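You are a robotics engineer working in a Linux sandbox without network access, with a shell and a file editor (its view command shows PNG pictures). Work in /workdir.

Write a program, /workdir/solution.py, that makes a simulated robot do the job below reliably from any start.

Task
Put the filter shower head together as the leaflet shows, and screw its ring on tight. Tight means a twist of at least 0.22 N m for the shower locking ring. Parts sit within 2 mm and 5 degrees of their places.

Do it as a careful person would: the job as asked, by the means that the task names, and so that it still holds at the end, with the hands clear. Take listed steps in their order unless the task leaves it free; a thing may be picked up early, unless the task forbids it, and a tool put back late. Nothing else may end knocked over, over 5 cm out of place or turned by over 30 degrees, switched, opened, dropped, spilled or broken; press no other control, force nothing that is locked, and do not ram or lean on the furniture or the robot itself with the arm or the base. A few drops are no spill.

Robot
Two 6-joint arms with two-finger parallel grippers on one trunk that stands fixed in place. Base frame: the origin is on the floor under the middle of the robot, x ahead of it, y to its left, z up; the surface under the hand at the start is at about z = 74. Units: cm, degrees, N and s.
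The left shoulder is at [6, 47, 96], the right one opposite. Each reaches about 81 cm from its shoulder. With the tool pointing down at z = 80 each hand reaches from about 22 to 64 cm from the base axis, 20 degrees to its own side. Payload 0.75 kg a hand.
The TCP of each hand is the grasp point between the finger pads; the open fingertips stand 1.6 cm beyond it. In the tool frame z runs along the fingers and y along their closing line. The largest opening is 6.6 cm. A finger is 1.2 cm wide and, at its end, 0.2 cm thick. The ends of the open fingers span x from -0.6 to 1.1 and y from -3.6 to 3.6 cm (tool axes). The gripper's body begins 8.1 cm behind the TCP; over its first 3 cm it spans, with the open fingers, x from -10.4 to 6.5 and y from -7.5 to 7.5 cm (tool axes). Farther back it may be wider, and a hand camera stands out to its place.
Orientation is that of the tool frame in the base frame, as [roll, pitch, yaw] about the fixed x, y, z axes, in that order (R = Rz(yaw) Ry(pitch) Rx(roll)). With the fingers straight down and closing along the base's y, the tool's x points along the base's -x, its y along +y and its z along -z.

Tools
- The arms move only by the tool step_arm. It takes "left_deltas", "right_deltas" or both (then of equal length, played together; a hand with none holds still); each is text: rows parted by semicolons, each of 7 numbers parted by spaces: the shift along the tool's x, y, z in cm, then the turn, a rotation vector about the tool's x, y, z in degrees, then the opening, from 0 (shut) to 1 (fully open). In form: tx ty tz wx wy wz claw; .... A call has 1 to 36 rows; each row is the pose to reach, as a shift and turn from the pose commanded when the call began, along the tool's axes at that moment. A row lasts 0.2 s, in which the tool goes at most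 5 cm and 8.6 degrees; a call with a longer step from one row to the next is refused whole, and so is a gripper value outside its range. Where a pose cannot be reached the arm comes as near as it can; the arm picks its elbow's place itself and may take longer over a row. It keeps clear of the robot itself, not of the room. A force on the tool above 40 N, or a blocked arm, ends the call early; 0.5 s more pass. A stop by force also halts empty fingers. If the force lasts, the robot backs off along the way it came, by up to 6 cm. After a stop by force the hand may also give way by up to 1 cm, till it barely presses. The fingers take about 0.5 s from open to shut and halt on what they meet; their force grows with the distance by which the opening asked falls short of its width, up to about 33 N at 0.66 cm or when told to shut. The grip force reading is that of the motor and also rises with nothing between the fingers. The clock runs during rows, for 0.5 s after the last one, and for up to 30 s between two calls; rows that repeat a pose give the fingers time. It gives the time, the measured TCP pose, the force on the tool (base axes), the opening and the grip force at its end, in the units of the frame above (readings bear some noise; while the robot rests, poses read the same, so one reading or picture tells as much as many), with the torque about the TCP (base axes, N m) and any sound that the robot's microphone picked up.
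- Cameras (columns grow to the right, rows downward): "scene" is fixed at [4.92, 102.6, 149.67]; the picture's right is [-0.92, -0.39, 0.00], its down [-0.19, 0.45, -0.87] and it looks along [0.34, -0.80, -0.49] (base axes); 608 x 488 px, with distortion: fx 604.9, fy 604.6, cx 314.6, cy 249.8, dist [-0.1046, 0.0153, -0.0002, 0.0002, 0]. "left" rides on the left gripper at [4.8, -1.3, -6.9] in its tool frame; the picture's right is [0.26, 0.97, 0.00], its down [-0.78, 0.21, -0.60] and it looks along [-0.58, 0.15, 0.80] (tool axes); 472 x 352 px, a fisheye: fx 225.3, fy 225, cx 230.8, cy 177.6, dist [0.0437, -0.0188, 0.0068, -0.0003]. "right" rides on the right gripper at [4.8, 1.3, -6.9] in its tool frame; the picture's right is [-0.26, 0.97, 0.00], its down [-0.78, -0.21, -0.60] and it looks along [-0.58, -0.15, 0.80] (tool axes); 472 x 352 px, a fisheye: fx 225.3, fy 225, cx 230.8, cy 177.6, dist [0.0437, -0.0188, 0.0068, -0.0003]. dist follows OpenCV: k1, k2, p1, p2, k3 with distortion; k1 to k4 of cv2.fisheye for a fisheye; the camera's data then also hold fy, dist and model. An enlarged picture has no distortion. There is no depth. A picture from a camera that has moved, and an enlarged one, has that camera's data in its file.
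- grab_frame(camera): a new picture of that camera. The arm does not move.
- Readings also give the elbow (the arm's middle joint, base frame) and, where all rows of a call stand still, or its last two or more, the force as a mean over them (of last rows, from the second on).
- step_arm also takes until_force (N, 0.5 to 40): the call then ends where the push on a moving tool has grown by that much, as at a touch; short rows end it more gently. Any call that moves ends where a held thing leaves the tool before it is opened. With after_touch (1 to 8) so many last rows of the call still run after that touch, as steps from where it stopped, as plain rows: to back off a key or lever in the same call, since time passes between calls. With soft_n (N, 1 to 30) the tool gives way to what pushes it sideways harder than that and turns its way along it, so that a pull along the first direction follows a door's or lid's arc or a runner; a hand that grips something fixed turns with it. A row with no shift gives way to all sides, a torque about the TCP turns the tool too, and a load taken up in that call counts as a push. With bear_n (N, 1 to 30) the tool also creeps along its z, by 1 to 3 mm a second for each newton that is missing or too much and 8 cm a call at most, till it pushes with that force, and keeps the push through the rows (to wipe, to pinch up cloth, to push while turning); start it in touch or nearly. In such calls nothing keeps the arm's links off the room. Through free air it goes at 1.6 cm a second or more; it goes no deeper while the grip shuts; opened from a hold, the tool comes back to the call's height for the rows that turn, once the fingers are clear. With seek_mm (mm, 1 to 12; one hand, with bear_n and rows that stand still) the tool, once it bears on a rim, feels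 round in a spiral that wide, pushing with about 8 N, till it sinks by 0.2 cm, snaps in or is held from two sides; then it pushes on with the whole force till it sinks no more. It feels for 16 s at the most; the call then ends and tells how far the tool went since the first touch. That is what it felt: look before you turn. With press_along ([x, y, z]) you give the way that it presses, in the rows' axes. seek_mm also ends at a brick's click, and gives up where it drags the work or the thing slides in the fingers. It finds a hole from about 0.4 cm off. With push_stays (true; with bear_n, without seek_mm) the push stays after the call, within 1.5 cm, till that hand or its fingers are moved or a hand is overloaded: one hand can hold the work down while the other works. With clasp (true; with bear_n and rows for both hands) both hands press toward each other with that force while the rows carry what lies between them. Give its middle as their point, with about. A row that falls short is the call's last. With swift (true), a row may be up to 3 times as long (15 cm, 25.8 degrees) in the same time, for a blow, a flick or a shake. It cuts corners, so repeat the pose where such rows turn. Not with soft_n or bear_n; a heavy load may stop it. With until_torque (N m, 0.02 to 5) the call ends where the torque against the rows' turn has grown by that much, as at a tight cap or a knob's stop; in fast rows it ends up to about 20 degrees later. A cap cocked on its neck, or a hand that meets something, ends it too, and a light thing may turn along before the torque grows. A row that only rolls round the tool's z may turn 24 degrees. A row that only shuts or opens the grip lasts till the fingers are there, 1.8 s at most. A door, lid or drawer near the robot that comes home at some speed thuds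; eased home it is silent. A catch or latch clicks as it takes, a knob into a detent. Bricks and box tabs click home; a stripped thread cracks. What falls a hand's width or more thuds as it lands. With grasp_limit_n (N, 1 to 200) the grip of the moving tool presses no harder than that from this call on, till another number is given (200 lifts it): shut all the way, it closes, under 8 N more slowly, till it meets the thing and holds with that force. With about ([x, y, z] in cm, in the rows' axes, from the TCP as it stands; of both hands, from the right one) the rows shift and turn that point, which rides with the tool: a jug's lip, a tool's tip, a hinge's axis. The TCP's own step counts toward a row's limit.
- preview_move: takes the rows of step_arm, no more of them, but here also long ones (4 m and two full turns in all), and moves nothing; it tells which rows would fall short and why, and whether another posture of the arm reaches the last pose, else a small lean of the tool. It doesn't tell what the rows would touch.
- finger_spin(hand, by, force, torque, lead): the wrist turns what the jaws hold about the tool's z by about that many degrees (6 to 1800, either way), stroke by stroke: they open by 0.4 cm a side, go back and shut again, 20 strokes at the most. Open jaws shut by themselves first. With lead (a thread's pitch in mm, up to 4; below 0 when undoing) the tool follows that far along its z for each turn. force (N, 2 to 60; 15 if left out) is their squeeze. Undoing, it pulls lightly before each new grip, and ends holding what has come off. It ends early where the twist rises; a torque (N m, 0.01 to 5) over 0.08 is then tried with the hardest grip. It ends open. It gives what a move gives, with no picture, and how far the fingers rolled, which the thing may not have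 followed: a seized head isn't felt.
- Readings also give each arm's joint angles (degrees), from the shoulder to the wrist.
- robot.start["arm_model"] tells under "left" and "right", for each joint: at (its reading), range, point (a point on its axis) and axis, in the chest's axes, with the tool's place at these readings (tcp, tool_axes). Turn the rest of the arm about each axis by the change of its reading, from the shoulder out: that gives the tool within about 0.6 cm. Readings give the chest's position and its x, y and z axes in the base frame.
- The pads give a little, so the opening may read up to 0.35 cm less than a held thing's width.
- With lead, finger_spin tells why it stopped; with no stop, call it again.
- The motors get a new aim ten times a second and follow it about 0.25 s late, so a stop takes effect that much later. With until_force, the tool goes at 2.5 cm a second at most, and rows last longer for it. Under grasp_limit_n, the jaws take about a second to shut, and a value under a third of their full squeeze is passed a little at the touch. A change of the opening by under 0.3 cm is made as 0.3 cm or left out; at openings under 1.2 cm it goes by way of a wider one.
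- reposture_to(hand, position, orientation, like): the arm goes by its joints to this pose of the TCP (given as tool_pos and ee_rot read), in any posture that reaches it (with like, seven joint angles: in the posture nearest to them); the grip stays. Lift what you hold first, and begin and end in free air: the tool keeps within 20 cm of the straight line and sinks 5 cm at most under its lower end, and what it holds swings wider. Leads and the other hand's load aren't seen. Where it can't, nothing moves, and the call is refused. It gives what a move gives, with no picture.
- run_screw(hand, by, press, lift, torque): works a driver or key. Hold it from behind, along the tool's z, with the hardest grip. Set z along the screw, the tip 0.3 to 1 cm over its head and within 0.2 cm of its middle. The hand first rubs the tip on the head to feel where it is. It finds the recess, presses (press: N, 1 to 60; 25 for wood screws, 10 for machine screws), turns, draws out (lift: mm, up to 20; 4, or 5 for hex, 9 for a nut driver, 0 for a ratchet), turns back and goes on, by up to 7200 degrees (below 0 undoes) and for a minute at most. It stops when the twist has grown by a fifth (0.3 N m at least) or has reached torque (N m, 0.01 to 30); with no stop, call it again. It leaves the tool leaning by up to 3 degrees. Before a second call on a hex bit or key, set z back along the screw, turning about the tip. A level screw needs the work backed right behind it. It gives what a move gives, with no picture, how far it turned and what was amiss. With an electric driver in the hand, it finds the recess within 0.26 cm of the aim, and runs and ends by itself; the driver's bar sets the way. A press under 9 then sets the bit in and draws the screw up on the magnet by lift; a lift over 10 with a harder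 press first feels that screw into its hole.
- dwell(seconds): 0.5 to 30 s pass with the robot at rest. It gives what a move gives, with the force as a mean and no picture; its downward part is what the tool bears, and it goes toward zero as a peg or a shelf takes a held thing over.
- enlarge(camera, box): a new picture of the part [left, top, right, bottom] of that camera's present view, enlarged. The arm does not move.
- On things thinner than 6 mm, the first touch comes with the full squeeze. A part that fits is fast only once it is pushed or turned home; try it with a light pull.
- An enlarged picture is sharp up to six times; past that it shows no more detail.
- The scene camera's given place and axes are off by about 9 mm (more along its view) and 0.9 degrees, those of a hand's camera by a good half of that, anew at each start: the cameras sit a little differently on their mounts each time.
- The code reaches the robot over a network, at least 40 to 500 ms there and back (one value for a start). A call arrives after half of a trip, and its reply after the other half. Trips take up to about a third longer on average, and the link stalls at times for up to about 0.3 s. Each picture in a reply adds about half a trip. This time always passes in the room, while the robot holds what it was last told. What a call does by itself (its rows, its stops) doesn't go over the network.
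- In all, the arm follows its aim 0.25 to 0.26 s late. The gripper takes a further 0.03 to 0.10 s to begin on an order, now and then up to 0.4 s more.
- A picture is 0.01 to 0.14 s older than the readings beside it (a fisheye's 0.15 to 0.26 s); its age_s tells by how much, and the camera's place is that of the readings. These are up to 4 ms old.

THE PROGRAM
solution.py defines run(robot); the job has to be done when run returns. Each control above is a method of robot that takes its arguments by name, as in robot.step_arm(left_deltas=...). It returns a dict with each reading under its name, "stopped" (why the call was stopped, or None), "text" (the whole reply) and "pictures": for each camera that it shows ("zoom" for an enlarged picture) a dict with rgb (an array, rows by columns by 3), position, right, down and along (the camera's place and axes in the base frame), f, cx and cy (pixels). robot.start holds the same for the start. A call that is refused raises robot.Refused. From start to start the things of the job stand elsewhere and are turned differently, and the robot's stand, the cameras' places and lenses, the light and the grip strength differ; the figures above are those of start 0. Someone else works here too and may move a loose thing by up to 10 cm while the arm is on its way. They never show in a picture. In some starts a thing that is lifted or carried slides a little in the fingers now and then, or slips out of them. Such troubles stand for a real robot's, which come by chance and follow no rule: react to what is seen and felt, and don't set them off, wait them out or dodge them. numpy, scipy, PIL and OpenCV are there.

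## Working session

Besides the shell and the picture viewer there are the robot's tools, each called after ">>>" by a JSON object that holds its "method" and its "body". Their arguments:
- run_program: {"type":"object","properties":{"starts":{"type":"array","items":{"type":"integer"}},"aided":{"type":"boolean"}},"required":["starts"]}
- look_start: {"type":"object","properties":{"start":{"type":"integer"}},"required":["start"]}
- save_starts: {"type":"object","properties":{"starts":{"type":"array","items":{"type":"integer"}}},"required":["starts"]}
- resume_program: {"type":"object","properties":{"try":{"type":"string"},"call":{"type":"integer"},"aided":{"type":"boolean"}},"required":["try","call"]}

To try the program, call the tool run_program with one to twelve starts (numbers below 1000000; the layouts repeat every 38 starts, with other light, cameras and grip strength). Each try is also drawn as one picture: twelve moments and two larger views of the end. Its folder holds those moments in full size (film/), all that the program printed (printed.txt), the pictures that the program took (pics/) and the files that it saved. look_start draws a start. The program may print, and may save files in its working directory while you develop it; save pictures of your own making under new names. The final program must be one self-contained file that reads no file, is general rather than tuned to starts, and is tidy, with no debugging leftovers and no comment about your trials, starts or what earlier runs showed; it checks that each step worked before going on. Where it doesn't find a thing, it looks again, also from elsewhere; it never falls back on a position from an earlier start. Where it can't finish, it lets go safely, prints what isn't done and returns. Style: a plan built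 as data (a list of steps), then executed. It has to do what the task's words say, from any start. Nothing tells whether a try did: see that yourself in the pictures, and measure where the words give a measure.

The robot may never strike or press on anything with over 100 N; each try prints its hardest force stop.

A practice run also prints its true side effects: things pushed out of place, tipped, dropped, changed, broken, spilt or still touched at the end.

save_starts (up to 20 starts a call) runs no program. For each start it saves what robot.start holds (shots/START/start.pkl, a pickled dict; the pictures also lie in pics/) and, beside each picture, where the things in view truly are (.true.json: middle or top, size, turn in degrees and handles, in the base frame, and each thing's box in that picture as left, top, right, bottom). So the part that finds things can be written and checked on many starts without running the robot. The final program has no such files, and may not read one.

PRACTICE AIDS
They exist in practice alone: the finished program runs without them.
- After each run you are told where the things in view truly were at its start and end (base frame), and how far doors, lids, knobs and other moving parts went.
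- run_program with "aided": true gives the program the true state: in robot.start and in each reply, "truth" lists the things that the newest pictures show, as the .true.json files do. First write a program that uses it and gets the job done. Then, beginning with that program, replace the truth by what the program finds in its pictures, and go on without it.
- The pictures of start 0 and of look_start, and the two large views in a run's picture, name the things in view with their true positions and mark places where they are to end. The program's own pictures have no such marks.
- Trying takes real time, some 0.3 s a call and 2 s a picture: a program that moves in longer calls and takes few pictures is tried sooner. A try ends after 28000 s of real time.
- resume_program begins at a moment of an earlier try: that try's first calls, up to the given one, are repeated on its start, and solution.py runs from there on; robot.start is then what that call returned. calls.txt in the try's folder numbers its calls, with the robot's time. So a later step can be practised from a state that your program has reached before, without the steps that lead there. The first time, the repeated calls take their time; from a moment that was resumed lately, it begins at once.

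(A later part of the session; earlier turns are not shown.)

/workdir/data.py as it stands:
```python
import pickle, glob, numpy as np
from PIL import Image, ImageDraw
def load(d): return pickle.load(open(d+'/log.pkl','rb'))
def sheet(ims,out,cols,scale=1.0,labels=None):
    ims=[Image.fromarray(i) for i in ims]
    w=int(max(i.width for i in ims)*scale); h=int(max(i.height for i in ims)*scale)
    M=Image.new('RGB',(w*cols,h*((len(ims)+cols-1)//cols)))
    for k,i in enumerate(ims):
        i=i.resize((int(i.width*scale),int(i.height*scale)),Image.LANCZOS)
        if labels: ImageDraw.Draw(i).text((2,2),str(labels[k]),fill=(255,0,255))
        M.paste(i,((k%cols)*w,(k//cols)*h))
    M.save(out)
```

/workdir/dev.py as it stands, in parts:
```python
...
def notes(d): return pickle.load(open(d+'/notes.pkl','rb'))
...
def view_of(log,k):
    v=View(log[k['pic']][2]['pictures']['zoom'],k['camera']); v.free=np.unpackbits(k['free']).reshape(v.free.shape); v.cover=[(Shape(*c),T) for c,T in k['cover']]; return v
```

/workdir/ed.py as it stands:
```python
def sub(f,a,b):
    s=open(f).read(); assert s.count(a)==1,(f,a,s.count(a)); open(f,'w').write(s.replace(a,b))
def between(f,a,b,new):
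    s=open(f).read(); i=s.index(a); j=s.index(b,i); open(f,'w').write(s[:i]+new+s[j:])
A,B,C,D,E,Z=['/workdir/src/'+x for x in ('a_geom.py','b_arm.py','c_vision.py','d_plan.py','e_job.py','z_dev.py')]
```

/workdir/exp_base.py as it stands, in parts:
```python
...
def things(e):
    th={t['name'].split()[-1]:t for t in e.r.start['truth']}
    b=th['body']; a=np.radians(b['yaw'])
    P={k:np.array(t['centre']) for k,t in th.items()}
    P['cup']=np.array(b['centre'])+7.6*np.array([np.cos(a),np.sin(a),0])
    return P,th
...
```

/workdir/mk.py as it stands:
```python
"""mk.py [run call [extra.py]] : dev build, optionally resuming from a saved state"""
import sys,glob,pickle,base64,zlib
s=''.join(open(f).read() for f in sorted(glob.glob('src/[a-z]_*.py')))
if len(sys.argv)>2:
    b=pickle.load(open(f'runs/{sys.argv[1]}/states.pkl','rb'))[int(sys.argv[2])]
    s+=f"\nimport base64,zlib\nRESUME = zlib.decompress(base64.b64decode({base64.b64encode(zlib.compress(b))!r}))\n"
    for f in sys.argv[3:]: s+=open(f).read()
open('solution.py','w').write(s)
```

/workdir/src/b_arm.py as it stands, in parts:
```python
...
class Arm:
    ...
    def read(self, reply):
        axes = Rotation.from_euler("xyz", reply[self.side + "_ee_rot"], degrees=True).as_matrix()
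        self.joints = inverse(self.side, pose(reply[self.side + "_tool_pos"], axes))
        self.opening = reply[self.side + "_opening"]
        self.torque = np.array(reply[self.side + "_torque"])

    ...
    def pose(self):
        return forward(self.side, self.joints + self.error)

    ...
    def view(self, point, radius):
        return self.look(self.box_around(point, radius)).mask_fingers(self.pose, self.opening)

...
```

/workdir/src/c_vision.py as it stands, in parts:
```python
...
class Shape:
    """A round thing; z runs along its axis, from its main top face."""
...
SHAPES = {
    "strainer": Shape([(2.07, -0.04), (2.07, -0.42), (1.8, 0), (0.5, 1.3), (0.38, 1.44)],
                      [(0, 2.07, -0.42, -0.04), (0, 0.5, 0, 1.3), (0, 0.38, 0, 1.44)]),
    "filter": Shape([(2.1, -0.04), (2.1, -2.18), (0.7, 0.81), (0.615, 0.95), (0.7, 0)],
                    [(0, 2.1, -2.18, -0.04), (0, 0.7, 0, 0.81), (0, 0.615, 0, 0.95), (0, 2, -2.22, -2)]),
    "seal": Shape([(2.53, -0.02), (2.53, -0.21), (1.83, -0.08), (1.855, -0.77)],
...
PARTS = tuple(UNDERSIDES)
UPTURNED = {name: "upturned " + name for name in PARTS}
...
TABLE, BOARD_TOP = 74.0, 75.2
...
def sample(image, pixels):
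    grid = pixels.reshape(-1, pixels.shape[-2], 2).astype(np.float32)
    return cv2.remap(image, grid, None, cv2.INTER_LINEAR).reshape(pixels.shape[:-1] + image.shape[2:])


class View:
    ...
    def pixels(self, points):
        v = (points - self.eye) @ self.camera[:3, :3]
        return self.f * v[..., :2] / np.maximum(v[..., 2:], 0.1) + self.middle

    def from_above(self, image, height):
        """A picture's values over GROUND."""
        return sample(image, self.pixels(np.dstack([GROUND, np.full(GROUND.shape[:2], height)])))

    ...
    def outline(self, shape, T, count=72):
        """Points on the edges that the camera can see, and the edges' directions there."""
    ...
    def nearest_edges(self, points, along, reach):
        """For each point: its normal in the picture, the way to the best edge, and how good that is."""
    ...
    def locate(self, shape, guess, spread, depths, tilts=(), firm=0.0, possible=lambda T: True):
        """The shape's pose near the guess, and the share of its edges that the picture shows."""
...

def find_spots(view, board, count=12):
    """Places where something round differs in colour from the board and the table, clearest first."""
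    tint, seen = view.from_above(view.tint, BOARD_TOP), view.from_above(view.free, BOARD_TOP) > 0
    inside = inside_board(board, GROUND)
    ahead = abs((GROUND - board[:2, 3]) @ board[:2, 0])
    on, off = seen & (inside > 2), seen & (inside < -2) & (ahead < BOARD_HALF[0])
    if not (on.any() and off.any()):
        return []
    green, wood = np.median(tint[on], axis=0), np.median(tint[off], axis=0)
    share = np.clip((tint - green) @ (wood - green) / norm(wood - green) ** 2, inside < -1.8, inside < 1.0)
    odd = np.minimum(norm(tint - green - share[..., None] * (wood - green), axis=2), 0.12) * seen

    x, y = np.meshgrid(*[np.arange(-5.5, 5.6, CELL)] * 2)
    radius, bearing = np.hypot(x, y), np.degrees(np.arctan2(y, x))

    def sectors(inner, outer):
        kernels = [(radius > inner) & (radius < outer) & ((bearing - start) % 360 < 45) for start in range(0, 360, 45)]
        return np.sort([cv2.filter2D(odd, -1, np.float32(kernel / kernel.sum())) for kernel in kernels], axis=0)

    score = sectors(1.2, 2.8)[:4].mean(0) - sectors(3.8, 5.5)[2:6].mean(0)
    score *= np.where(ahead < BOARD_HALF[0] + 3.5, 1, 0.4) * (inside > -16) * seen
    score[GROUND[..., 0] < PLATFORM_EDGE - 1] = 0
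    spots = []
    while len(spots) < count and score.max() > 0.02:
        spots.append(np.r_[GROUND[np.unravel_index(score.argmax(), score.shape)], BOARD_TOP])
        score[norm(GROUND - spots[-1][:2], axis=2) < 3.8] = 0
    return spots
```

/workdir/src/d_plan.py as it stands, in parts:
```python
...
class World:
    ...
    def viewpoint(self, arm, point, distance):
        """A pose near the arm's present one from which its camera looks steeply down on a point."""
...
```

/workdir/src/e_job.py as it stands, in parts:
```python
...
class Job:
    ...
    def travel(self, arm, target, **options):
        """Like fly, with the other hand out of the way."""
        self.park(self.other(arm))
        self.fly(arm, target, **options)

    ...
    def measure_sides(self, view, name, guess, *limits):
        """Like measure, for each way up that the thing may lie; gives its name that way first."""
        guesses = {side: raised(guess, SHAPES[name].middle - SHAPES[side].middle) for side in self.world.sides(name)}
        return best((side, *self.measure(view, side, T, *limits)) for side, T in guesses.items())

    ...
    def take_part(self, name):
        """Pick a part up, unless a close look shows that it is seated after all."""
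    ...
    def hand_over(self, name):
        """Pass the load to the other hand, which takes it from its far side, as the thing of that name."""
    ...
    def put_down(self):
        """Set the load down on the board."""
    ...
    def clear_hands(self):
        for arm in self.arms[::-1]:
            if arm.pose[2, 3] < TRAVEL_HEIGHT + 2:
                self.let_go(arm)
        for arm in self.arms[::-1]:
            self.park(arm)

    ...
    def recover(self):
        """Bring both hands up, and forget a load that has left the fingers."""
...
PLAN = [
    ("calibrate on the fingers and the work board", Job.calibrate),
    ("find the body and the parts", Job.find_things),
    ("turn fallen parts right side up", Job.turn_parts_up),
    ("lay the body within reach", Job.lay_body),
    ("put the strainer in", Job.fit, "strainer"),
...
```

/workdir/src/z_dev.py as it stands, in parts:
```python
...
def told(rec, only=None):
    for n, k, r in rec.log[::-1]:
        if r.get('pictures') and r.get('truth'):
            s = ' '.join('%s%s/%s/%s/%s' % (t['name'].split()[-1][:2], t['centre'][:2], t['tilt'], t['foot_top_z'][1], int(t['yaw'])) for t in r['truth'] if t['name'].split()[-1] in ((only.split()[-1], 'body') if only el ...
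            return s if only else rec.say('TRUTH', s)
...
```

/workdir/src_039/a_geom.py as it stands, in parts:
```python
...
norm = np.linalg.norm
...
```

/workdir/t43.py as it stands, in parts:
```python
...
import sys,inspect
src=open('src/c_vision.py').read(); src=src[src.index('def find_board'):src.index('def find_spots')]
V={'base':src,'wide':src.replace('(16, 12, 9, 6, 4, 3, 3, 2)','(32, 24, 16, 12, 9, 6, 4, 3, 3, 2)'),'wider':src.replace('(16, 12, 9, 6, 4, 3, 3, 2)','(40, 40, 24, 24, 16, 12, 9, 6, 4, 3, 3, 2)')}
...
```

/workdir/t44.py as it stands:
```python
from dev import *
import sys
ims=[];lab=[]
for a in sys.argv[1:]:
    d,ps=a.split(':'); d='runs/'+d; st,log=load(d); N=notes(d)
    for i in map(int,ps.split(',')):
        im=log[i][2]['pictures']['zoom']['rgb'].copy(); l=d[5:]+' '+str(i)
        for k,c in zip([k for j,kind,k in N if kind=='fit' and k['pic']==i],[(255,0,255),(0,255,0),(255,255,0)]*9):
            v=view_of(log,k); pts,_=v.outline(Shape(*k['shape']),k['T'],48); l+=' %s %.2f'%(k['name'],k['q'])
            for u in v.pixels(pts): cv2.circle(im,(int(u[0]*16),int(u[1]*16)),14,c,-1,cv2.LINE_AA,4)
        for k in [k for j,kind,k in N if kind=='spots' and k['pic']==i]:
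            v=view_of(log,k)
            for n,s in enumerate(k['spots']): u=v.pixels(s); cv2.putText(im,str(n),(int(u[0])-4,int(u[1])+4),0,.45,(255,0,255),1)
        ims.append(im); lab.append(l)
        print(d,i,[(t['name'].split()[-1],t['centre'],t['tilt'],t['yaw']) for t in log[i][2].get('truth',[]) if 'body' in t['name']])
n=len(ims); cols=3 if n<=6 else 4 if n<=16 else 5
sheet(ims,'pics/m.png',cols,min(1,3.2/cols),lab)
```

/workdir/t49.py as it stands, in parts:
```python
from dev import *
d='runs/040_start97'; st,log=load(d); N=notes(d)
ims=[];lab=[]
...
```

View /workdir/runs/041_start97/film.png

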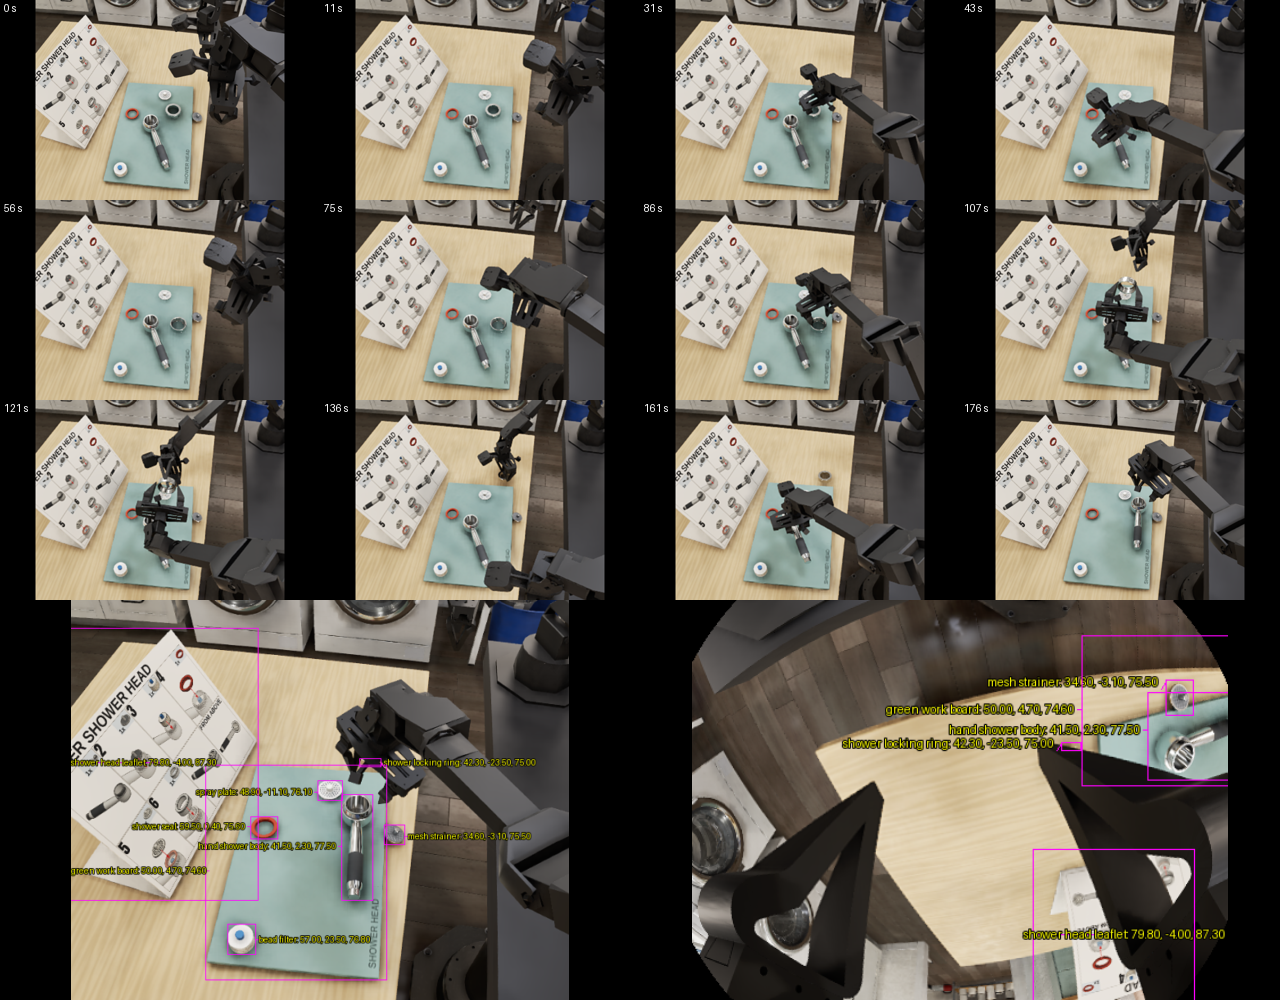

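```bash
cd /workdir; cut -c1-120 runs/041_start97/trace.txt | awk '$1<=44' | grep fit; python3 t44.py 041_start97:1,7,13,18,23,40,43,52
```

```text
  2   48.1    fit ring 0.09 [ 67.88 -20.19  76.77] [ 1.7 -0.7] moved [-1.89  0.83  0.81]
  2   48.1    fit upturned ring 0.15 [ 66.64 -20.05  74.69] [17.4 -1.6] moved [-3.12  0.97  0.69]
  3   48.1    fit ring 0.13 [64.15 43.71 76.4 ] [-0.6  0.9] moved [ 0.66 -1.4   0.44]
  3   48.1    fit upturned ring 0.12 [63.28 43.3  74.71] [-2.6  0. ] moved [-0.2  -1.81  0.71]
  4   48.1    fit ring 0.15 [ 66.49 -14.82  76.17] [31.  -0.5] moved [-3.53  2.17  0.21]
  4   48.1    fit upturned ring 0.28 [ 65.65 -14.73  75.32] [31.  -2.5] moved [-4.37  2.26  1.32]
  5   48.1    fit ring 0.05 [ 38.64 -20.73  76.97] [-0.7  0.1] moved [2.06 2.55 1.01]
  5   48.1    fit upturned ring 0.05 [ 39.05 -20.76  74.04] [ 2.3 -0.5] moved [2.47 2.52 0.04]
  8   55.7    fit ring 0.06 [33.21 31.11 75.13] [ 1.  -1.3] moved [-2.37 -2.47 -0.83]
  8   55.7    fit upturned ring 0.06 [33.12 31.16 73.09] [ 3.5 -1.1] moved [-2.45 -2.42 -0.91]
  9   55.7    fit ring 0.02 [50.35 45.51 76.84] [3.1 0.7] moved [-2.82  1.87  0.88]
  9   55.7    fit upturned ring 0.03 [55.88 45.23 74.38] [-1.3  0.3] moved [2.71 1.58 0.38]
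 10   55.7    fit ring 0.04 [39.47 36.69 77.31] [ 3.7 -1.5] moved [0.63 0.84 1.35]
 10   55.7    fit upturned ring 0.03 [39.72 38.16 74.2 ] [-0.8 -0.6] moved [0.88 2.31 0.2 ]
 11   55.7    fit ring 0.14 [28.42 26.21 74.84] [31.2 -0.2] moved [ 0.89  1.68 -1.12]
 11   55.7    fit upturned ring 0.13 [28.21 25.6  72.9 ] [-9.3  2.6] moved [ 0.68  1.07 -1.1 ]
 14   62.7    fit ring 0.19 [ 67.09 -17.66  75.87] [30.3 -1.3] moved [-3.17  1.86 -0.09]
 14   62.7    fit upturned ring 0.27 [ 65.27 -17.    75.05] [32.  -2.1] moved [-4.99  2.51  1.05]
 15   62.7    fit ring 0.03 [ 38.93 -24.48  76.22] [0.7 1.3] moved [0.11 2.58 0.26]
 15   62.7    fit upturned ring 0.04 [ 39.26 -25.93  73.57] [-1.3 -0.5] moved [ 0.44  1.13 -0.43]
 16   62.7    fit ring 0.31 [57.25 23.89 76.05] [-2.3 -1.6] moved [ 2.29  2.7  -1.11]
 16   62.7    fit upturned ring 0.26 [55.31 22.67 75.64] [10.8  1.5] moved [0.35 1.48 0.44]
 19   68.9    fit ring 0.15 [ 71.59 -21.31  77.74] [-23.3 -20.3] moved [ 2.34 -2.1   1.78]
 19   68.9    fit upturned ring 0.11 [ 66.27 -17.63  73.6 ] [17.7  1.1] moved [-2.98  1.58 -0.4 ]
 20   68.9    fit ring 0.02 [ 59.27 -17.85  75.64] [-0.7 -0.7] moved [ 0.33  2.62 -0.32]
 20   68.9    fit upturned ring 0.03 [ 59.23 -18.12  73.33] [-0.1 -2.7] moved [ 0.29  2.35 -0.67]
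 21   68.9    fit ring 0.08 [68.38 31.   75.45] [-12.9 -11. ] moved [-1.87 -2.1  -0.51]
 21   68.9    fit upturned ring 0.07 [68.72 31.14 75.22] [-33.6   1.3] moved [-1.54 -1.96  1.22]
 24   74.9    fit ring 0.1 [ 68.06 -20.22  76.38] [ 1.4 -1.6] moved [-1.94  0.52  0.42]
 24   74.9    fit upturned ring 0.12 [ 67.99 -19.36  73.92] [ 10.  -10.6] moved [-2.02  1.38 -0.08]
 25   74.9    fit ring 0.38 [41.72  4.1  76.05] [ -4.  -17.3] moved [ 1.24  1.63 -1.11]
 25   74.9    fit upturned ring 0.52 [40.78  3.26 75.14] [-1.9 -0. ] moved [ 0.29  0.78 -0.06]
 28   83.0    fit ring 0.39 [40.51  2.84 76.02] [-30.7   3.3] moved [-0.27 -0.42 -1.09]
 28   83.0    fit upturned ring 0.64 [40.83  2.84 75.29] [ 0.4 -2.1] moved [ 0.05 -0.42  0.15]
 30   85.8    fit ring 0.35 [40.74  2.65 77.29] [-1.8 -2.4] moved [-0.09 -0.19  0.03]
 30   85.8    fit upturned ring 0.53 [40.75  2.7  75.25] [ 1.  -0.5] moved [-0.08 -0.14 -0.04]
 40  108.8    fit ring 0.56 [44.22  1.4  94.36] [  3.3 -57.2] moved [ 0.18  1.48 -0.76]
 43  112.8    fit ring 0.6 [44.32  1.49 94.38] [  1.9 -57.2] moved [0.1  0.09 0.02]
runs/041_start97 1 [('body', [47.2, 11.4, 77.5], 0, -60.0)]
runs/041_start97 7 [('body', [47.2, 11.4, 77.5], 0, -60.0)]
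runs/041_start97 13 [('body', [47.2, 11.4, 77.5], 0, -60.0)]
runs/041_start97 18 [('body', [47.2, 11.4, 77.5], 0, -60.0)]
runs/041_start97 23 [('body', [47.2, 11.4, 77.5], 0, -60.0)]
runs/041_start97 40 [('body', [47.2, 11.4, 77.5], 0, -60.0)]
runs/041_start97 43 [('body', [47.2, 11.4, 77.5], 0, -60.0)]
runs/041_start97 52 [('body', [47.2, 11.4, 77.5], 0, -60.0)]
```

View /workdir/pics/m.png

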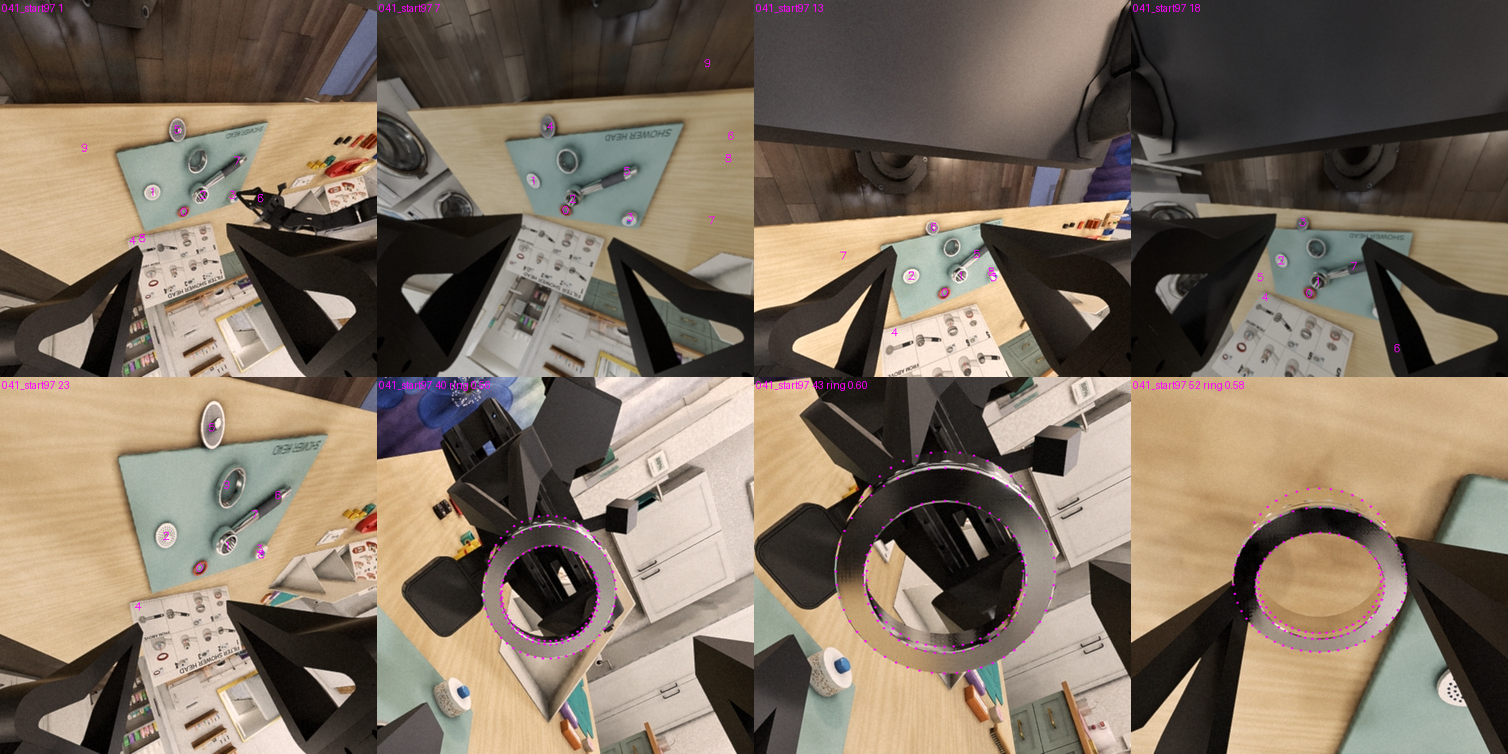

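```bash
cd /workdir; cat > t51.py <<'E'
from dev import *
import inspect,re
src=open('src/c_vision.py').read(); src=src[src.index('def find_spots'):]
def variant(k,cap):
    s=src.replace('''    odd = np.minimum(norm(tint - green - share[..., None] * (wood - green), axis=2), 0.12) * seen''',
f'''    light = np.log(view.from_above(view.lab[..., 0], BOARD_TOP) + 16)
    grain = np.minimum(abs(light - cv2.GaussianBlur(light, (0, 0), 2)) * {k}, {cap})
    odd = np.minimum(norm(tint - green - share[..., None] * (wood - green), axis=2) + grain, 0.12) * seen''').replace('spots.append(np.r_[','SC.append(score.max()); spots.append(np.r_[')
    g=dict(globals()); exec(s,g); return g['find_spots']
SC=[]
data=[]
for d in ['runs/040_start97','runs/041_start97','runs/040_start33','runs/040_start108','runs/024_start2','runs/027_start52']:
    st,log=load(d); 
    for j,kind,k in notes(d):
        if kind=='spots':
            tr=log[k['pic']][2].get('truth'); 
            if not tr or (d.endswith('040_start97') and j>200): continue
            data.append((d,j,view_of(log,k),k['board'],{t['name'].split()[-1]+('U' if t['tilt']>90 else ''):np.array(t['centre']) for t in tr if t['name'].split()[-1] in PARTS}))
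print(len(data))
for k,cap in ((0,0),(0.3,0.06),(0.5,0.06),(0.5,0.12),(1,0.06),(1,0.12)):
    f=variant(k,cap); R={}; n=0
    for d,j,v,b,tr in data:
        SC.clear(); sp=f(v,b); n+=len(sp)
        for name,c in tr.items():
            p=c+(v.eye-c)*(BOARD_TOP-c[2])/(v.eye-c)[2]
            if not sample(v.free,v.pixels(c[None])[None])[0,0]: continue
            r=[i for i,s in enumerate(sp) if norm((s-p)[:2])<2.6]
            R.setdefault(name,[]).append((r[0],SC[r[0]]) if r else (-1,0))
    print(k,cap,'spots',n,{name:'%d/%d r%.1f s%.3f'%(sum(r>=0 for r,s in x),len(x),np.mean([r for r,s in x if r>=0]),np.mean([s for r,s in x if r>=0])) for name,x in R.items()})
E
python3 t51.py
```

```text
37
0 0 spots 367 {'strainer': '35/37 r4.6 s0.037', 'filter': '29/29 r3.1 s0.059', 'seal': '37/37 r0.0 s0.104', 'plate': '35/35 r2.2 s0.066', 'ring': '6/6 r2.8 s0.055', 'ringU': '12/31 r7.8 s0.024'}
0.3 0.06 spots 400 {'strainer': '35/37 r5.2 s0.041', 'filter': '29/29 r3.0 s0.066', 'seal': '37/37 r0.0 s0.102', 'plate': '34/35 r2.1 s0.076', 'ring': '6/6 r2.0 s0.079', 'ringU': '29/31 r6.1 s0.036'}
0.5 0.06 spots 409 {'strainer': '35/37 r5.7 s0.041', 'filter': '29/29 r2.9 s0.070', 'seal': '37/37 r0.0 s0.101', 'plate': '33/35 r1.9 s0.080', 'ring': '6/6 r1.7 s0.081', 'ringU': '31/31 r5.5 s0.042'}
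0.5 0.12 spots 413 {'strainer': '35/37 r5.7 s0.042', 'filter': '29/29 r2.9 s0.070', 'seal': '37/37 r0.0 s0.101', 'plate': '33/35 r1.9 s0.081', 'ring': '6/6 r1.7 s0.086', 'ringU': '31/31 r5.5 s0.043'}
1 0.06 spots 417 {'strainer': '34/37 r6.1 s0.041', 'filter': '29/29 r2.6 s0.074', 'seal': '37/37 r0.1 s0.097', 'plate': '33/35 r1.8 s0.082', 'ring': '6/6 r2.2 s0.079', 'ringU': '31/31 r5.5 s0.046'}
1 0.12 spots 423 {'strainer': '33/37 r6.4 s0.043', 'filter': '29/29 r2.6 s0.075', 'seal': '37/37 r0.3 s0.097', 'plate': '33/35 r1.6 s0.086', 'ring': '6/6 r1.8 s0.086', 'ringU': '31/31 r4.9 s0.054'}
```

```bash
cd /workdir; cat >> t51.py <<'E'
f0,f1=variant(0,0),variant(0.4,0.06)
for d,j,v,b,tr in data:
    for name,c in tr.items():
        if not sample(v.free,v.pixels(c[None])[None])[0,0]: continue
        p=c+(v.eye-c)*(BOARD_TOP-c[2])/(v.eye-c)[2]
        e=[min(norm((s-p)[:2]) for s in f(v,b)) for f in (f0,f1)]
        if max(e)>2.0 and (name!='ringU' or e[1]>2): print(d,j,name,c,np.round(e,1))
E
sed -i 's/^for k,cap in ((0,0).*/for k,cap in ((0.4,0.06),):/' t51.py; python3 t51.py
```

```text
37
0.4 0.06 spots 404 {'strainer': '35/37 r5.5 s0.041', 'filter': '29/29 r2.9 s0.068', 'seal': '37/37 r0.0 s0.101', 'plate': '33/35 r2.0 s0.078', 'ring': '6/6 r1.8 s0.081', 'ringU': '31/31 r5.9 s0.039'}
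runs/040_start97 30 ringU [41.2  2.7 76.2] [9.1 2.1]
runs/040_start97 68 strainer [34.6 -3.1 75.5] [2.1 2.1]
runs/040_start97 68 plate [ 48.9 -11.1  76.1] [2.5 2. ]
runs/040_start97 121 strainer [34.6 -3.1 75.5] [2.1 2.1]
runs/040_start97 121 plate [ 48.9 -11.1  76.1] [2.5 2.5]
runs/040_start97 177 strainer [34.6 -3.1 75.5] [16.2  8.4]
runs/040_start97 185 strainer [34.6 -3.1 75.5] [2.1 2.1]
runs/040_start97 185 plate [ 48.9 -11.1  76.1] [2.5 2.7]
runs/040_start97 195 strainer [34.6 -3.1 75.5] [1.8 2. ]
runs/041_start97 1 ringU [41.2  2.7 76.2] [9.1 2.1]
runs/041_start97 18 strainer [34.6 -3.1 75.5] [2.1 2.1]
runs/041_start97 18 plate [ 48.9 -11.1  76.1] [2.5 2.8]
runs/040_start33 46 strainer [46.9 29.2 76.1] [6.5 6.5]
```

```bash
cd /workdir; python3 - <<'E'
from ed import *
sub(C,'''    odd = np.minimum(norm(tint - green - share[..., None] * (wood - green), axis=2), 0.12) * seen
''','''    light = np.log(view.from_above(view.lab[..., 0], BOARD_TOP) + 16)
    detail = np.minimum(0.4 * abs(light - cv2.GaussianBlur(light, (0, 0), 2)), 0.06)
    odd = np.minimum(norm(tint - green - share[..., None] * (wood - green), axis=2) + detail, 0.12) * seen
''')
sub(C,'''"""Places where something round differs in colour from the board and the table, clearest first."""''','''"""Places where something round stands out from the board and the table, clearest first."""''')
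E
cat > xs12.py <<'E'

def _flip(job, name):
    w = job.world; up = UPTURNED[name]
    try:
        job.take_part(name)
        try: job.hand_over(up)
        except Trouble as t: print(name, t)
        held = job.load.name; arm = job.load.arm
        job.put_down(); w.fallen.add(name)
        p = w.things[held][:3, 3]
        for d in (12, 6):
            job.travel(arm, w.viewpoint(arm, p, d), rest=3)
            job.measure_sides(arm.view(p, 5), held, w.things[held], 2.5); told(job.robot)
    except Trouble as t:
        print(name, t); job.recover()
PLAN[:] = [('flip ' + n, _flip, n) for n in ('strainer', 'seal', 'plate', 'filter')] + [('end', lambda job: job.clear_hands())]
TRIES = 1
Job.give_up = lambda job: None
E
python3 -c "
import pickle
print(sorted(pickle.load(open('/workdir/runs/040_start33/states.pkl','rb'))))"; grep -E "DONE|FOUND" runs/040_start33/trace.txt | head -5
```

```text
[0, 8, 16, 45, 48, 67, 91, 117, 138, 159, 188, 244]
  7   10.8 DONE calibrate on the fingers and the work board from call 0
 15   12.6 DONE find the body and the parts from call 8
 47   75.1 DONE find the body and the parts from call 45
 66  106.6 DONE lay the body within reach from call 48
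 90  147.3 DONE put the strainer in from call 67
```

```bash
cd /workdir; python3 mk.py 040_start33 67 xs12.py
```

```text
(no output)
```

>>> {"method": "resume_program", "body": {"try": "040_start33", "call": 67, "aided": true}}

```text
start 33: the program ran to its end; ended at 400 s after 146 calls; force stops 0; side effects: none; picture: runs/042_start33/film.png
truly, at the start (base frame, cm): hand shower body middle [43.7, 22.0, 77.5], turned -64.0 degrees; mesh strainer middle [33.1, 3.1, 76.1], turned 89.0 degrees; bead filter middle [57.0, 26.7, 76.8], turned 84.0 degrees; shower seal middle [57.5, 8.2, 75.6], turned 13.0 degrees; spray plate middle [53.6, -7.2, 75.9], turned -55.0 degrees; shower locking ring middle [45.5, 4.8, 76.2], turned 94.0 degrees; green work board middle [46.0, 15.1, 74.6], turned -89.0 degrees; shower head leaflet middle [75.6, 7.2, 87.3], turned -83.0 degrees
truly, at the end (base frame, cm):
```

```bash
cd /workdir; ls runs | tail -3; cat runs/042_start33/printed.txt | head; cut -c1-190 runs/042_start33/trace.txt | grep -v "      move" | head -120
```

```text
040_start97
041_start97
042_start33
 -1  107.4 choose strainer left (300, 10)
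  1  111.3    fit strainer 0.58 [46.46 29.22 75.68] [-0.2  0.1] moved [-0.11  0.07  0.06]
  1  111.3 choose strainer left (300, 10)
  3  114.6    fit strainer 0.63 [46.42 29.2  75.74] [-0.2  0.2] moved [-0.04 -0.01  0.06]
  3  114.6    calib left [-0.6   0.11 -0.01  1.29  0.99 -1.17] [46.45 29.17 75.67] [-0.2  0.1]
  8  123.4    grip left 0.0 -> 0.88 23.0
 14  139.0    fit upturned strainer 0.43 [44.1  -0.04 95.36] [  0.5 -57.2] moved [ 0.19 -0.05  0.42]
 17  143.2    fit upturned strainer 0.45 [44.1  -0.42 95.45] [  2.1 -56.8] moved [-0.   -0.38  0.1 ]
 20  149.7    grip right 0.0 -> 3.98 19.3
 21  151.3    grip left 1.98 -> 1.97 0.1
 26  164.3    fit upturned strainer 0.47 [ 35.44 -12.25  77.82] [ 0.5 -1.4] moved [ 0.21  0.24 -0.27]
 26  164.3    held upturned strainer [ 0.1  -0.07  1.43] [ 1.  -1.7]
 28  169.7    grip right 5.08 -> 5.1 0.1
 30  172.9 PUTDOWN
 32  174.4    fit strainer 0.32 [ 34.89 -12.72  75.77] [3.6 1.4] moved [-0.2  -0.21  1.35]
 32  174.4    fit upturned strainer 0.41 [ 35.03 -12.66  74.81] [-0.9 -1.9] moved [-0.07 -0.16 -0.63]
 32  174.4 TRUTH bo[36.0, 5.5]/0/79.8/-79 st[35.4, -12.3]/179/78.4/167 fi[57.0, 26.7]/0/78.4/84 se[57.5, 8.2]/0/76.0/13 pl[53.6, -7.2]/38/78.7/-55 ri[45.5, 4.8]/0/77.1/94
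 34  177.3    fit strainer 0.29 [ 35.02 -12.62  75.67] [0.9 0.1] moved [-0.08 -0.12  1.25]
 34  177.3    fit upturned strainer 0.44 [ 34.92 -12.65  75.41] [2.4 2. ] moved [-0.18 -0.15 -0.03]
 34  177.3 TRUTH bo[36.0, 5.5]/0/79.8/-79 st[35.4, -12.3]/179/78.4/167 fi[57.0, 26.7]/0/78.4/84 se[57.5, 8.2]/0/76.0/13 pl[53.6, -7.2]/38/78.7/-55 ri[45.5, 4.8]/0/77.1/94
 34  177.3 DONE flip strainer from call 0
 34  177.3 choose seal left (330, 20)
 37  185.7    fit seal 0.89 [57.04  8.1  75.94] [-0.2  0.1] moved [-0.17 -0.1  -0.1 ]
 37  185.7 choose seal left (330, 20)
 39  188.5    fit seal 0.89 [57.03  8.11 75.98] [-0.1 -0.1] moved [-0.    0.01  0.03]
 39  188.5    calib left [-0.57  0.1  -0.03  1.26  1.01 -1.17] [57.05  8.12 75.99] [-0.1 -0.1]
 45  198.9    grip left 0.0 -> 0.71 12.4
 51  213.9    fit upturned seal 0.6 [44.11 -0.21 95.47] [  0.7 -56.9] moved [ 0.26 -0.22  0.51]
 54  218.0    fit upturned seal 0.58 [44.18 -0.2  95.65] [  0.4 -56.9] moved [0.06 0.01 0.18]
 58  226.3    grip right 0.0 -> 0.31 14.6
 59  227.9    grip left 1.81 -> 1.84 0.1
 64  241.0    fit upturned seal 0.7 [ 44.18 -12.41  76.49] [-0.8  1.3] moved [-0.14  0.06 -0.16]
 64  241.0    held upturned seal [ 0.37 -1.96  1.93] [-0.6  0.8]
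 66  246.4    grip right 1.34 -> 1.36 0.0
 68  249.6 PUTDOWN
 70  251.2    fit seal 0.67 [ 43.78 -12.46  74.39] [-25.3 -12.6] moved [-0.31 -0.08 -0.41]
 70  251.2    fit upturned seal 0.65 [ 43.94 -12.38  74.24] [0.7 0.3] moved [-0.16  0.    0.24]
 70  251.2 TRUTH bo[36.0, 5.5]/0/79.8/-79 st[35.4, -12.3]/179/78.4/167 fi[57.0, 26.7]/0/78.4/84 se[57.5, 8.2]/0/76.0/13 pl[53.6, -7.2]/38/78.7/-55 ri[45.5, 4.8]/0/77.1/94
 72  254.1    fit seal 0.57 [ 43.96 -12.34  74.44] [-0.7 -1. ] moved [-0.13  0.05 -0.36]
 72  254.1    fit upturned seal 0.65 [ 43.97 -12.33  74.26] [0.6 0. ] moved [-0.12  0.06  0.26]
 72  254.1 TRUTH bo[36.0, 5.5]/0/79.8/-79 st[35.4, -12.3]/179/78.4/167 fi[57.0, 26.7]/0/78.4/84 se[57.5, 8.2]/0/76.0/13 pl[53.6, -7.2]/38/78.7/-55 ri[45.5, 4.8]/0/77.1/94
 72  254.1 DONE flip seal from call 35
 72  254.1 choose plate right (0, 0)
 74  259.1    fit plate 0.68 [53.26 -7.1  75.86] [  0.6 -35.1] moved [-0.16  0.19 -0.05]
 74  259.1 choose plate right (0, 0)
 76  261.9    fit plate 0.69 [53.27 -7.11 75.93] [  0.3 -35.1] moved [ 0.01 -0.02  0.07]
 79  268.0    grip right 0.0 -> 1.29 19.6
 85  281.2    fit upturned plate 0.75 [43.98 -0.04 95.24] [ 0.2 57.3] moved [-0.07 -0.07  0.03]
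 88  285.2    fit upturned plate 0.68 [43.99 -0.02 95.35] [-0.1 57.3] moved [0.01 0.03 0.11]
 91  291.6    grip left 0.0 -> 4.86 17.8
 92  292.9    grip right 2.39 -> 2.38 0.1
 97  307.1    fit upturned plate 0.66 [40.56 10.95 78.74] [-0.5  0.6] moved [-0.2   0.01 -0.06]
 97  307.1    held upturned plate [0.63 0.01 1.2 ] [ 0.3 -0. ]
 99  311.9    grip left 5.96 -> 5.98 0.0
101  314.8 PUTDOWN
103  316.4    fit plate 0.5 [40.82 11.06 76.65] [-0.1  0.1] moved [ 0.02 -0.01  0.75]
103  316.4    fit upturned plate 0.67 [40.82 11.06 76.27] [ 0.1 -0.2] moved [ 0.02 -0.01 -0.03]
103  316.4 TRUTH bo[36.0, 5.5]/0/79.8/-79 st[35.4, -12.3]/179/78.4/167 fi[57.0, 26.7]/0/78.4/84 se[57.5, 8.2]/0/76.0/13 pl[53.6, -7.2]/38/78.7/-55 ri[45.5, 4.8]/0/77.1/94
105  319.3    fit plate 0.5 [40.84 11.09 76.68] [-0.1  0.1] moved [0.04 0.01 0.78]
105  319.3    fit upturned plate 0.68 [40.84 11.09 76.28] [0.2 0. ] moved [ 0.04  0.02 -0.02]
105  319.3 TRUTH bo[36.0, 5.5]/0/79.8/-79 st[35.4, -12.3]/179/78.4/167 fi[57.0, 26.7]/0/78.4/84 se[57.5, 8.2]/0/76.0/13 pl[53.6, -7.2]/38/78.7/-55 ri[45.5, 4.8]/0/77.1/94
105  319.3 DONE flip plate from call 73
105  319.3 choose filter left (345, 10)
107  323.8    fit filter 0.8 [56.59 26.67 77.34] [0.3 0.1] moved [-0.07 -0.38  0.26]
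107  323.8 choose filter left (345, 10)
109  326.8    fit filter 0.82 [56.61 26.69 77.36] [0.3 0.1] moved [0.01 0.01 0.02]
109  326.8    calib left [-0.6   0.04  0.05  1.3   0.96 -1.22] [56.59 26.68 77.38] [0.2 0. ]
113  334.4    grip left 0.0 -> 1.29 18.9
119  349.6    fit upturned filter 0.67 [44.07 -0.11 95.52] [  1.3 -57.2] moved [ 0.1  -0.12  0.53]
122  353.9    fit upturned filter 0.63 [44.12 -0.1  95.61] [  1.6 -57.2] moved [0.05 0.01 0.09]
128  364.5    grip right 0.0 -> 4.05 17.8
129  366.1    grip left 2.39 -> 2.38 0.1
134  379.1    fit upturned filter 0.76 [ 51.73 -13.72  77.59] [-0.1 -1.2] moved [-0.    0.16  0.01]
134  379.1    held upturned filter [ 0.31 -0.03  2.25] [ 0.8 -0.3]
136  385.1    grip right 5.11 -> 5.1 0.1
138  388.2 PUTDOWN
140  389.8    fit filter 0.45 [ 51.58 -13.88  77.3 ] [-1.5 -1.1] moved [-0.04 -0.09  1.08]
140  389.8    fit upturned filter 0.79 [ 51.63 -13.84  74.99] [ 0.3 -0. ] moved [ 0.02 -0.04  0.04]
140  389.8 TRUTH bo[36.0, 5.5]/0/79.8/-79 st[35.4, -12.3]/179/78.4/167 fi[57.0, 26.7]/0/78.4/84 se[57.5, 8.2]/0/76.0/13 pl[53.6, -7.2]/38/78.7/-55 ri[45.5, 4.8]/0/77.1/94
142  392.8    fit filter 0.46 [ 51.72 -13.75  77.26] [0.4 0.1] moved [0.1  0.04 1.04]
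142  392.8    fit upturned filter 0.81 [ 51.7  -13.75  75.04] [ 0.4 -0. ] moved [0.09 0.04 0.09]
142  392.8 TRUTH bo[36.0, 5.5]/0/79.8/-79 st[35.4, -12.3]/179/78.4/167 fi[57.0, 26.7]/0/78.4/84 se[57.5, 8.2]/0/76.0/13 pl[53.6, -7.2]/38/78.7/-55 ri[45.5, 4.8]/0/77.1/94
142  392.8 DONE flip filter from call 106
145  400.0 DONE end from call 143
```

```bash
cd /workdir; python3 t44.py 042_start33:14,17,26,34,51,54,70,72,85,88,97,105,119,122,134,142 | head -3; ls runs/042_start33 runs/042_start33/film | head -30
```

```text
runs/042_start33 14 [('body', [36.0, 5.5, 77.5], 0, -79.0)]
runs/042_start33 17 [('body', [36.0, 5.5, 77.5], 0, -79.0)]
runs/042_start33 26 [('body', [36.0, 5.5, 77.5], 0, -79.0)]
runs/042_start33:
calls.txt
film
film.png
log.pkl
notes.pkl
pics
printed.txt
solution.py
states.pkl
trace.txt

runs/042_start33/film:
00_0s.png
01_25s.png
02_44s.png
03_67s.png
04_90s.png
05_115s.png
06_139s.png
07_182s.png
08_231s.png
09_289s.png
10_342s.png
11_400s.png
```

View /workdir/pics/m.png

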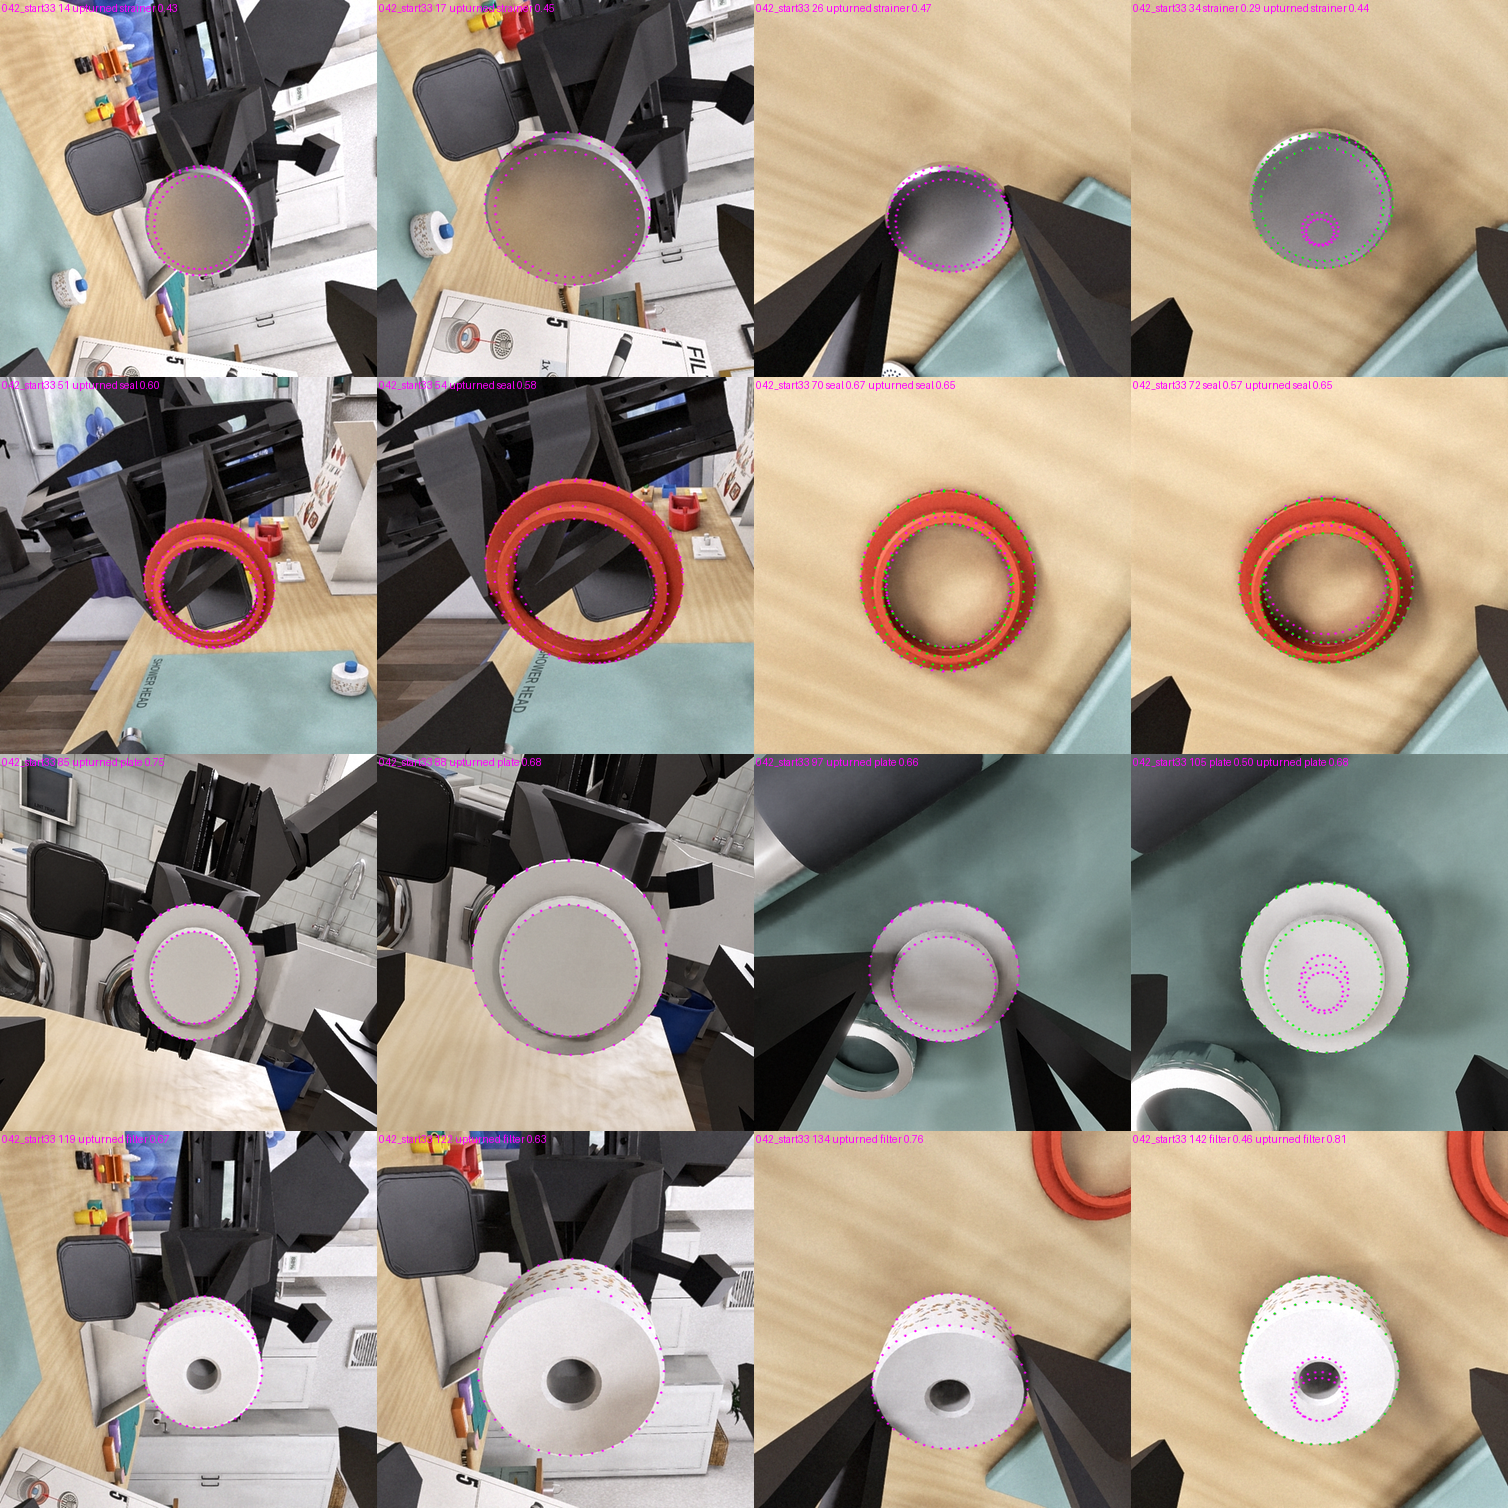

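```bash
cd /workdir; cat > t52.py <<'E'
from dev import *
import sys
V={}
for d in ['runs/042_start33','runs/041_start97','runs/040_start97']:
    st,log=load(d)
    for j,kind,k in notes(d):
        if kind!='fit': continue
        if k['name'].startswith('upturned') and k['q']>0.4: V.setdefault(k['name'],[]).append((view_of(log,k),k['T']))
        if d.endswith('040_start97') and j in (40,45,72,92,101,173,322,350) and k['name']=='ring':
            v=view_of(log,k); T,s=v.locate(SHAPES['upturned ring'],pose((41,2.8,75.2)),2.5,range(-2,3),(15,30)); V['upturned ring'].append((v,T))
def raw(v,T,r,z,solids):
    p,a=v.outline(Shape([(r,z)],solids),T)
    if len(p)<8: return 0,0
    fr=sample(v.free,v.pixels(p)[None])[0]>0
    if fr.sum()<8: return 0,0
    n,way,w=v.nearest_edges(p[fr],a[fr],2); return w.sum(),len(w)
import matplotlib; matplotlib.use('Agg'); import matplotlib.pyplot as plt
fig,ax=plt.subplots(5,1,figsize=(14,16))
for a,(name,vs) in zip(ax,V.items()):
    sh=SHAPES[name]; shrunk=[(i+0.12*(i>0),o-0.12,b,t-0.1) for i,o,b,t in sh.solids if t-0.1>b]
    if 'filter' in name: shrunk=[(0.75,1.95,0,2.1)]
    rs=np.arange(0.3,3.05,0.025) if 'filter' in name else np.arange(1.4,3.05,0.015); zs=np.arange(-0.1,sh.top+0.25,0.04 if sh.top<1 else 0.07)
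    M=np.zeros((len(zs),len(rs)))
    for i,z in enumerate(zs):
        for jj,r in enumerate(rs):
            s=np.sum([raw(v,T,r,z,shrunk) for v,T in vs[:6]],axis=0); M[i,jj]=s[0]/max(s[1],60)
    im=a.imshow(M,origin='lower',extent=(rs[0],rs[-1],zs[0],zs[-1]),aspect='auto',vmin=0,vmax=1); a.set_title(name+' %d'%len(vs)); a.plot(*np.array(sh.circles).T,'r+')
plt.tight_layout(); plt.savefig('pics/m.png',dpi=90)
E
timeout 550 python3 t52.py
```

```text
Traceback (most recent call last):
  File "/workdir/t52.py", line 17, in <module>
    import matplotlib; matplotlib.use('Agg'); import matplotlib.pyplot as plt
    ^^^^^^^^^^^^^^^^^
ModuleNotFoundError: No module named 'matplotlib'
```

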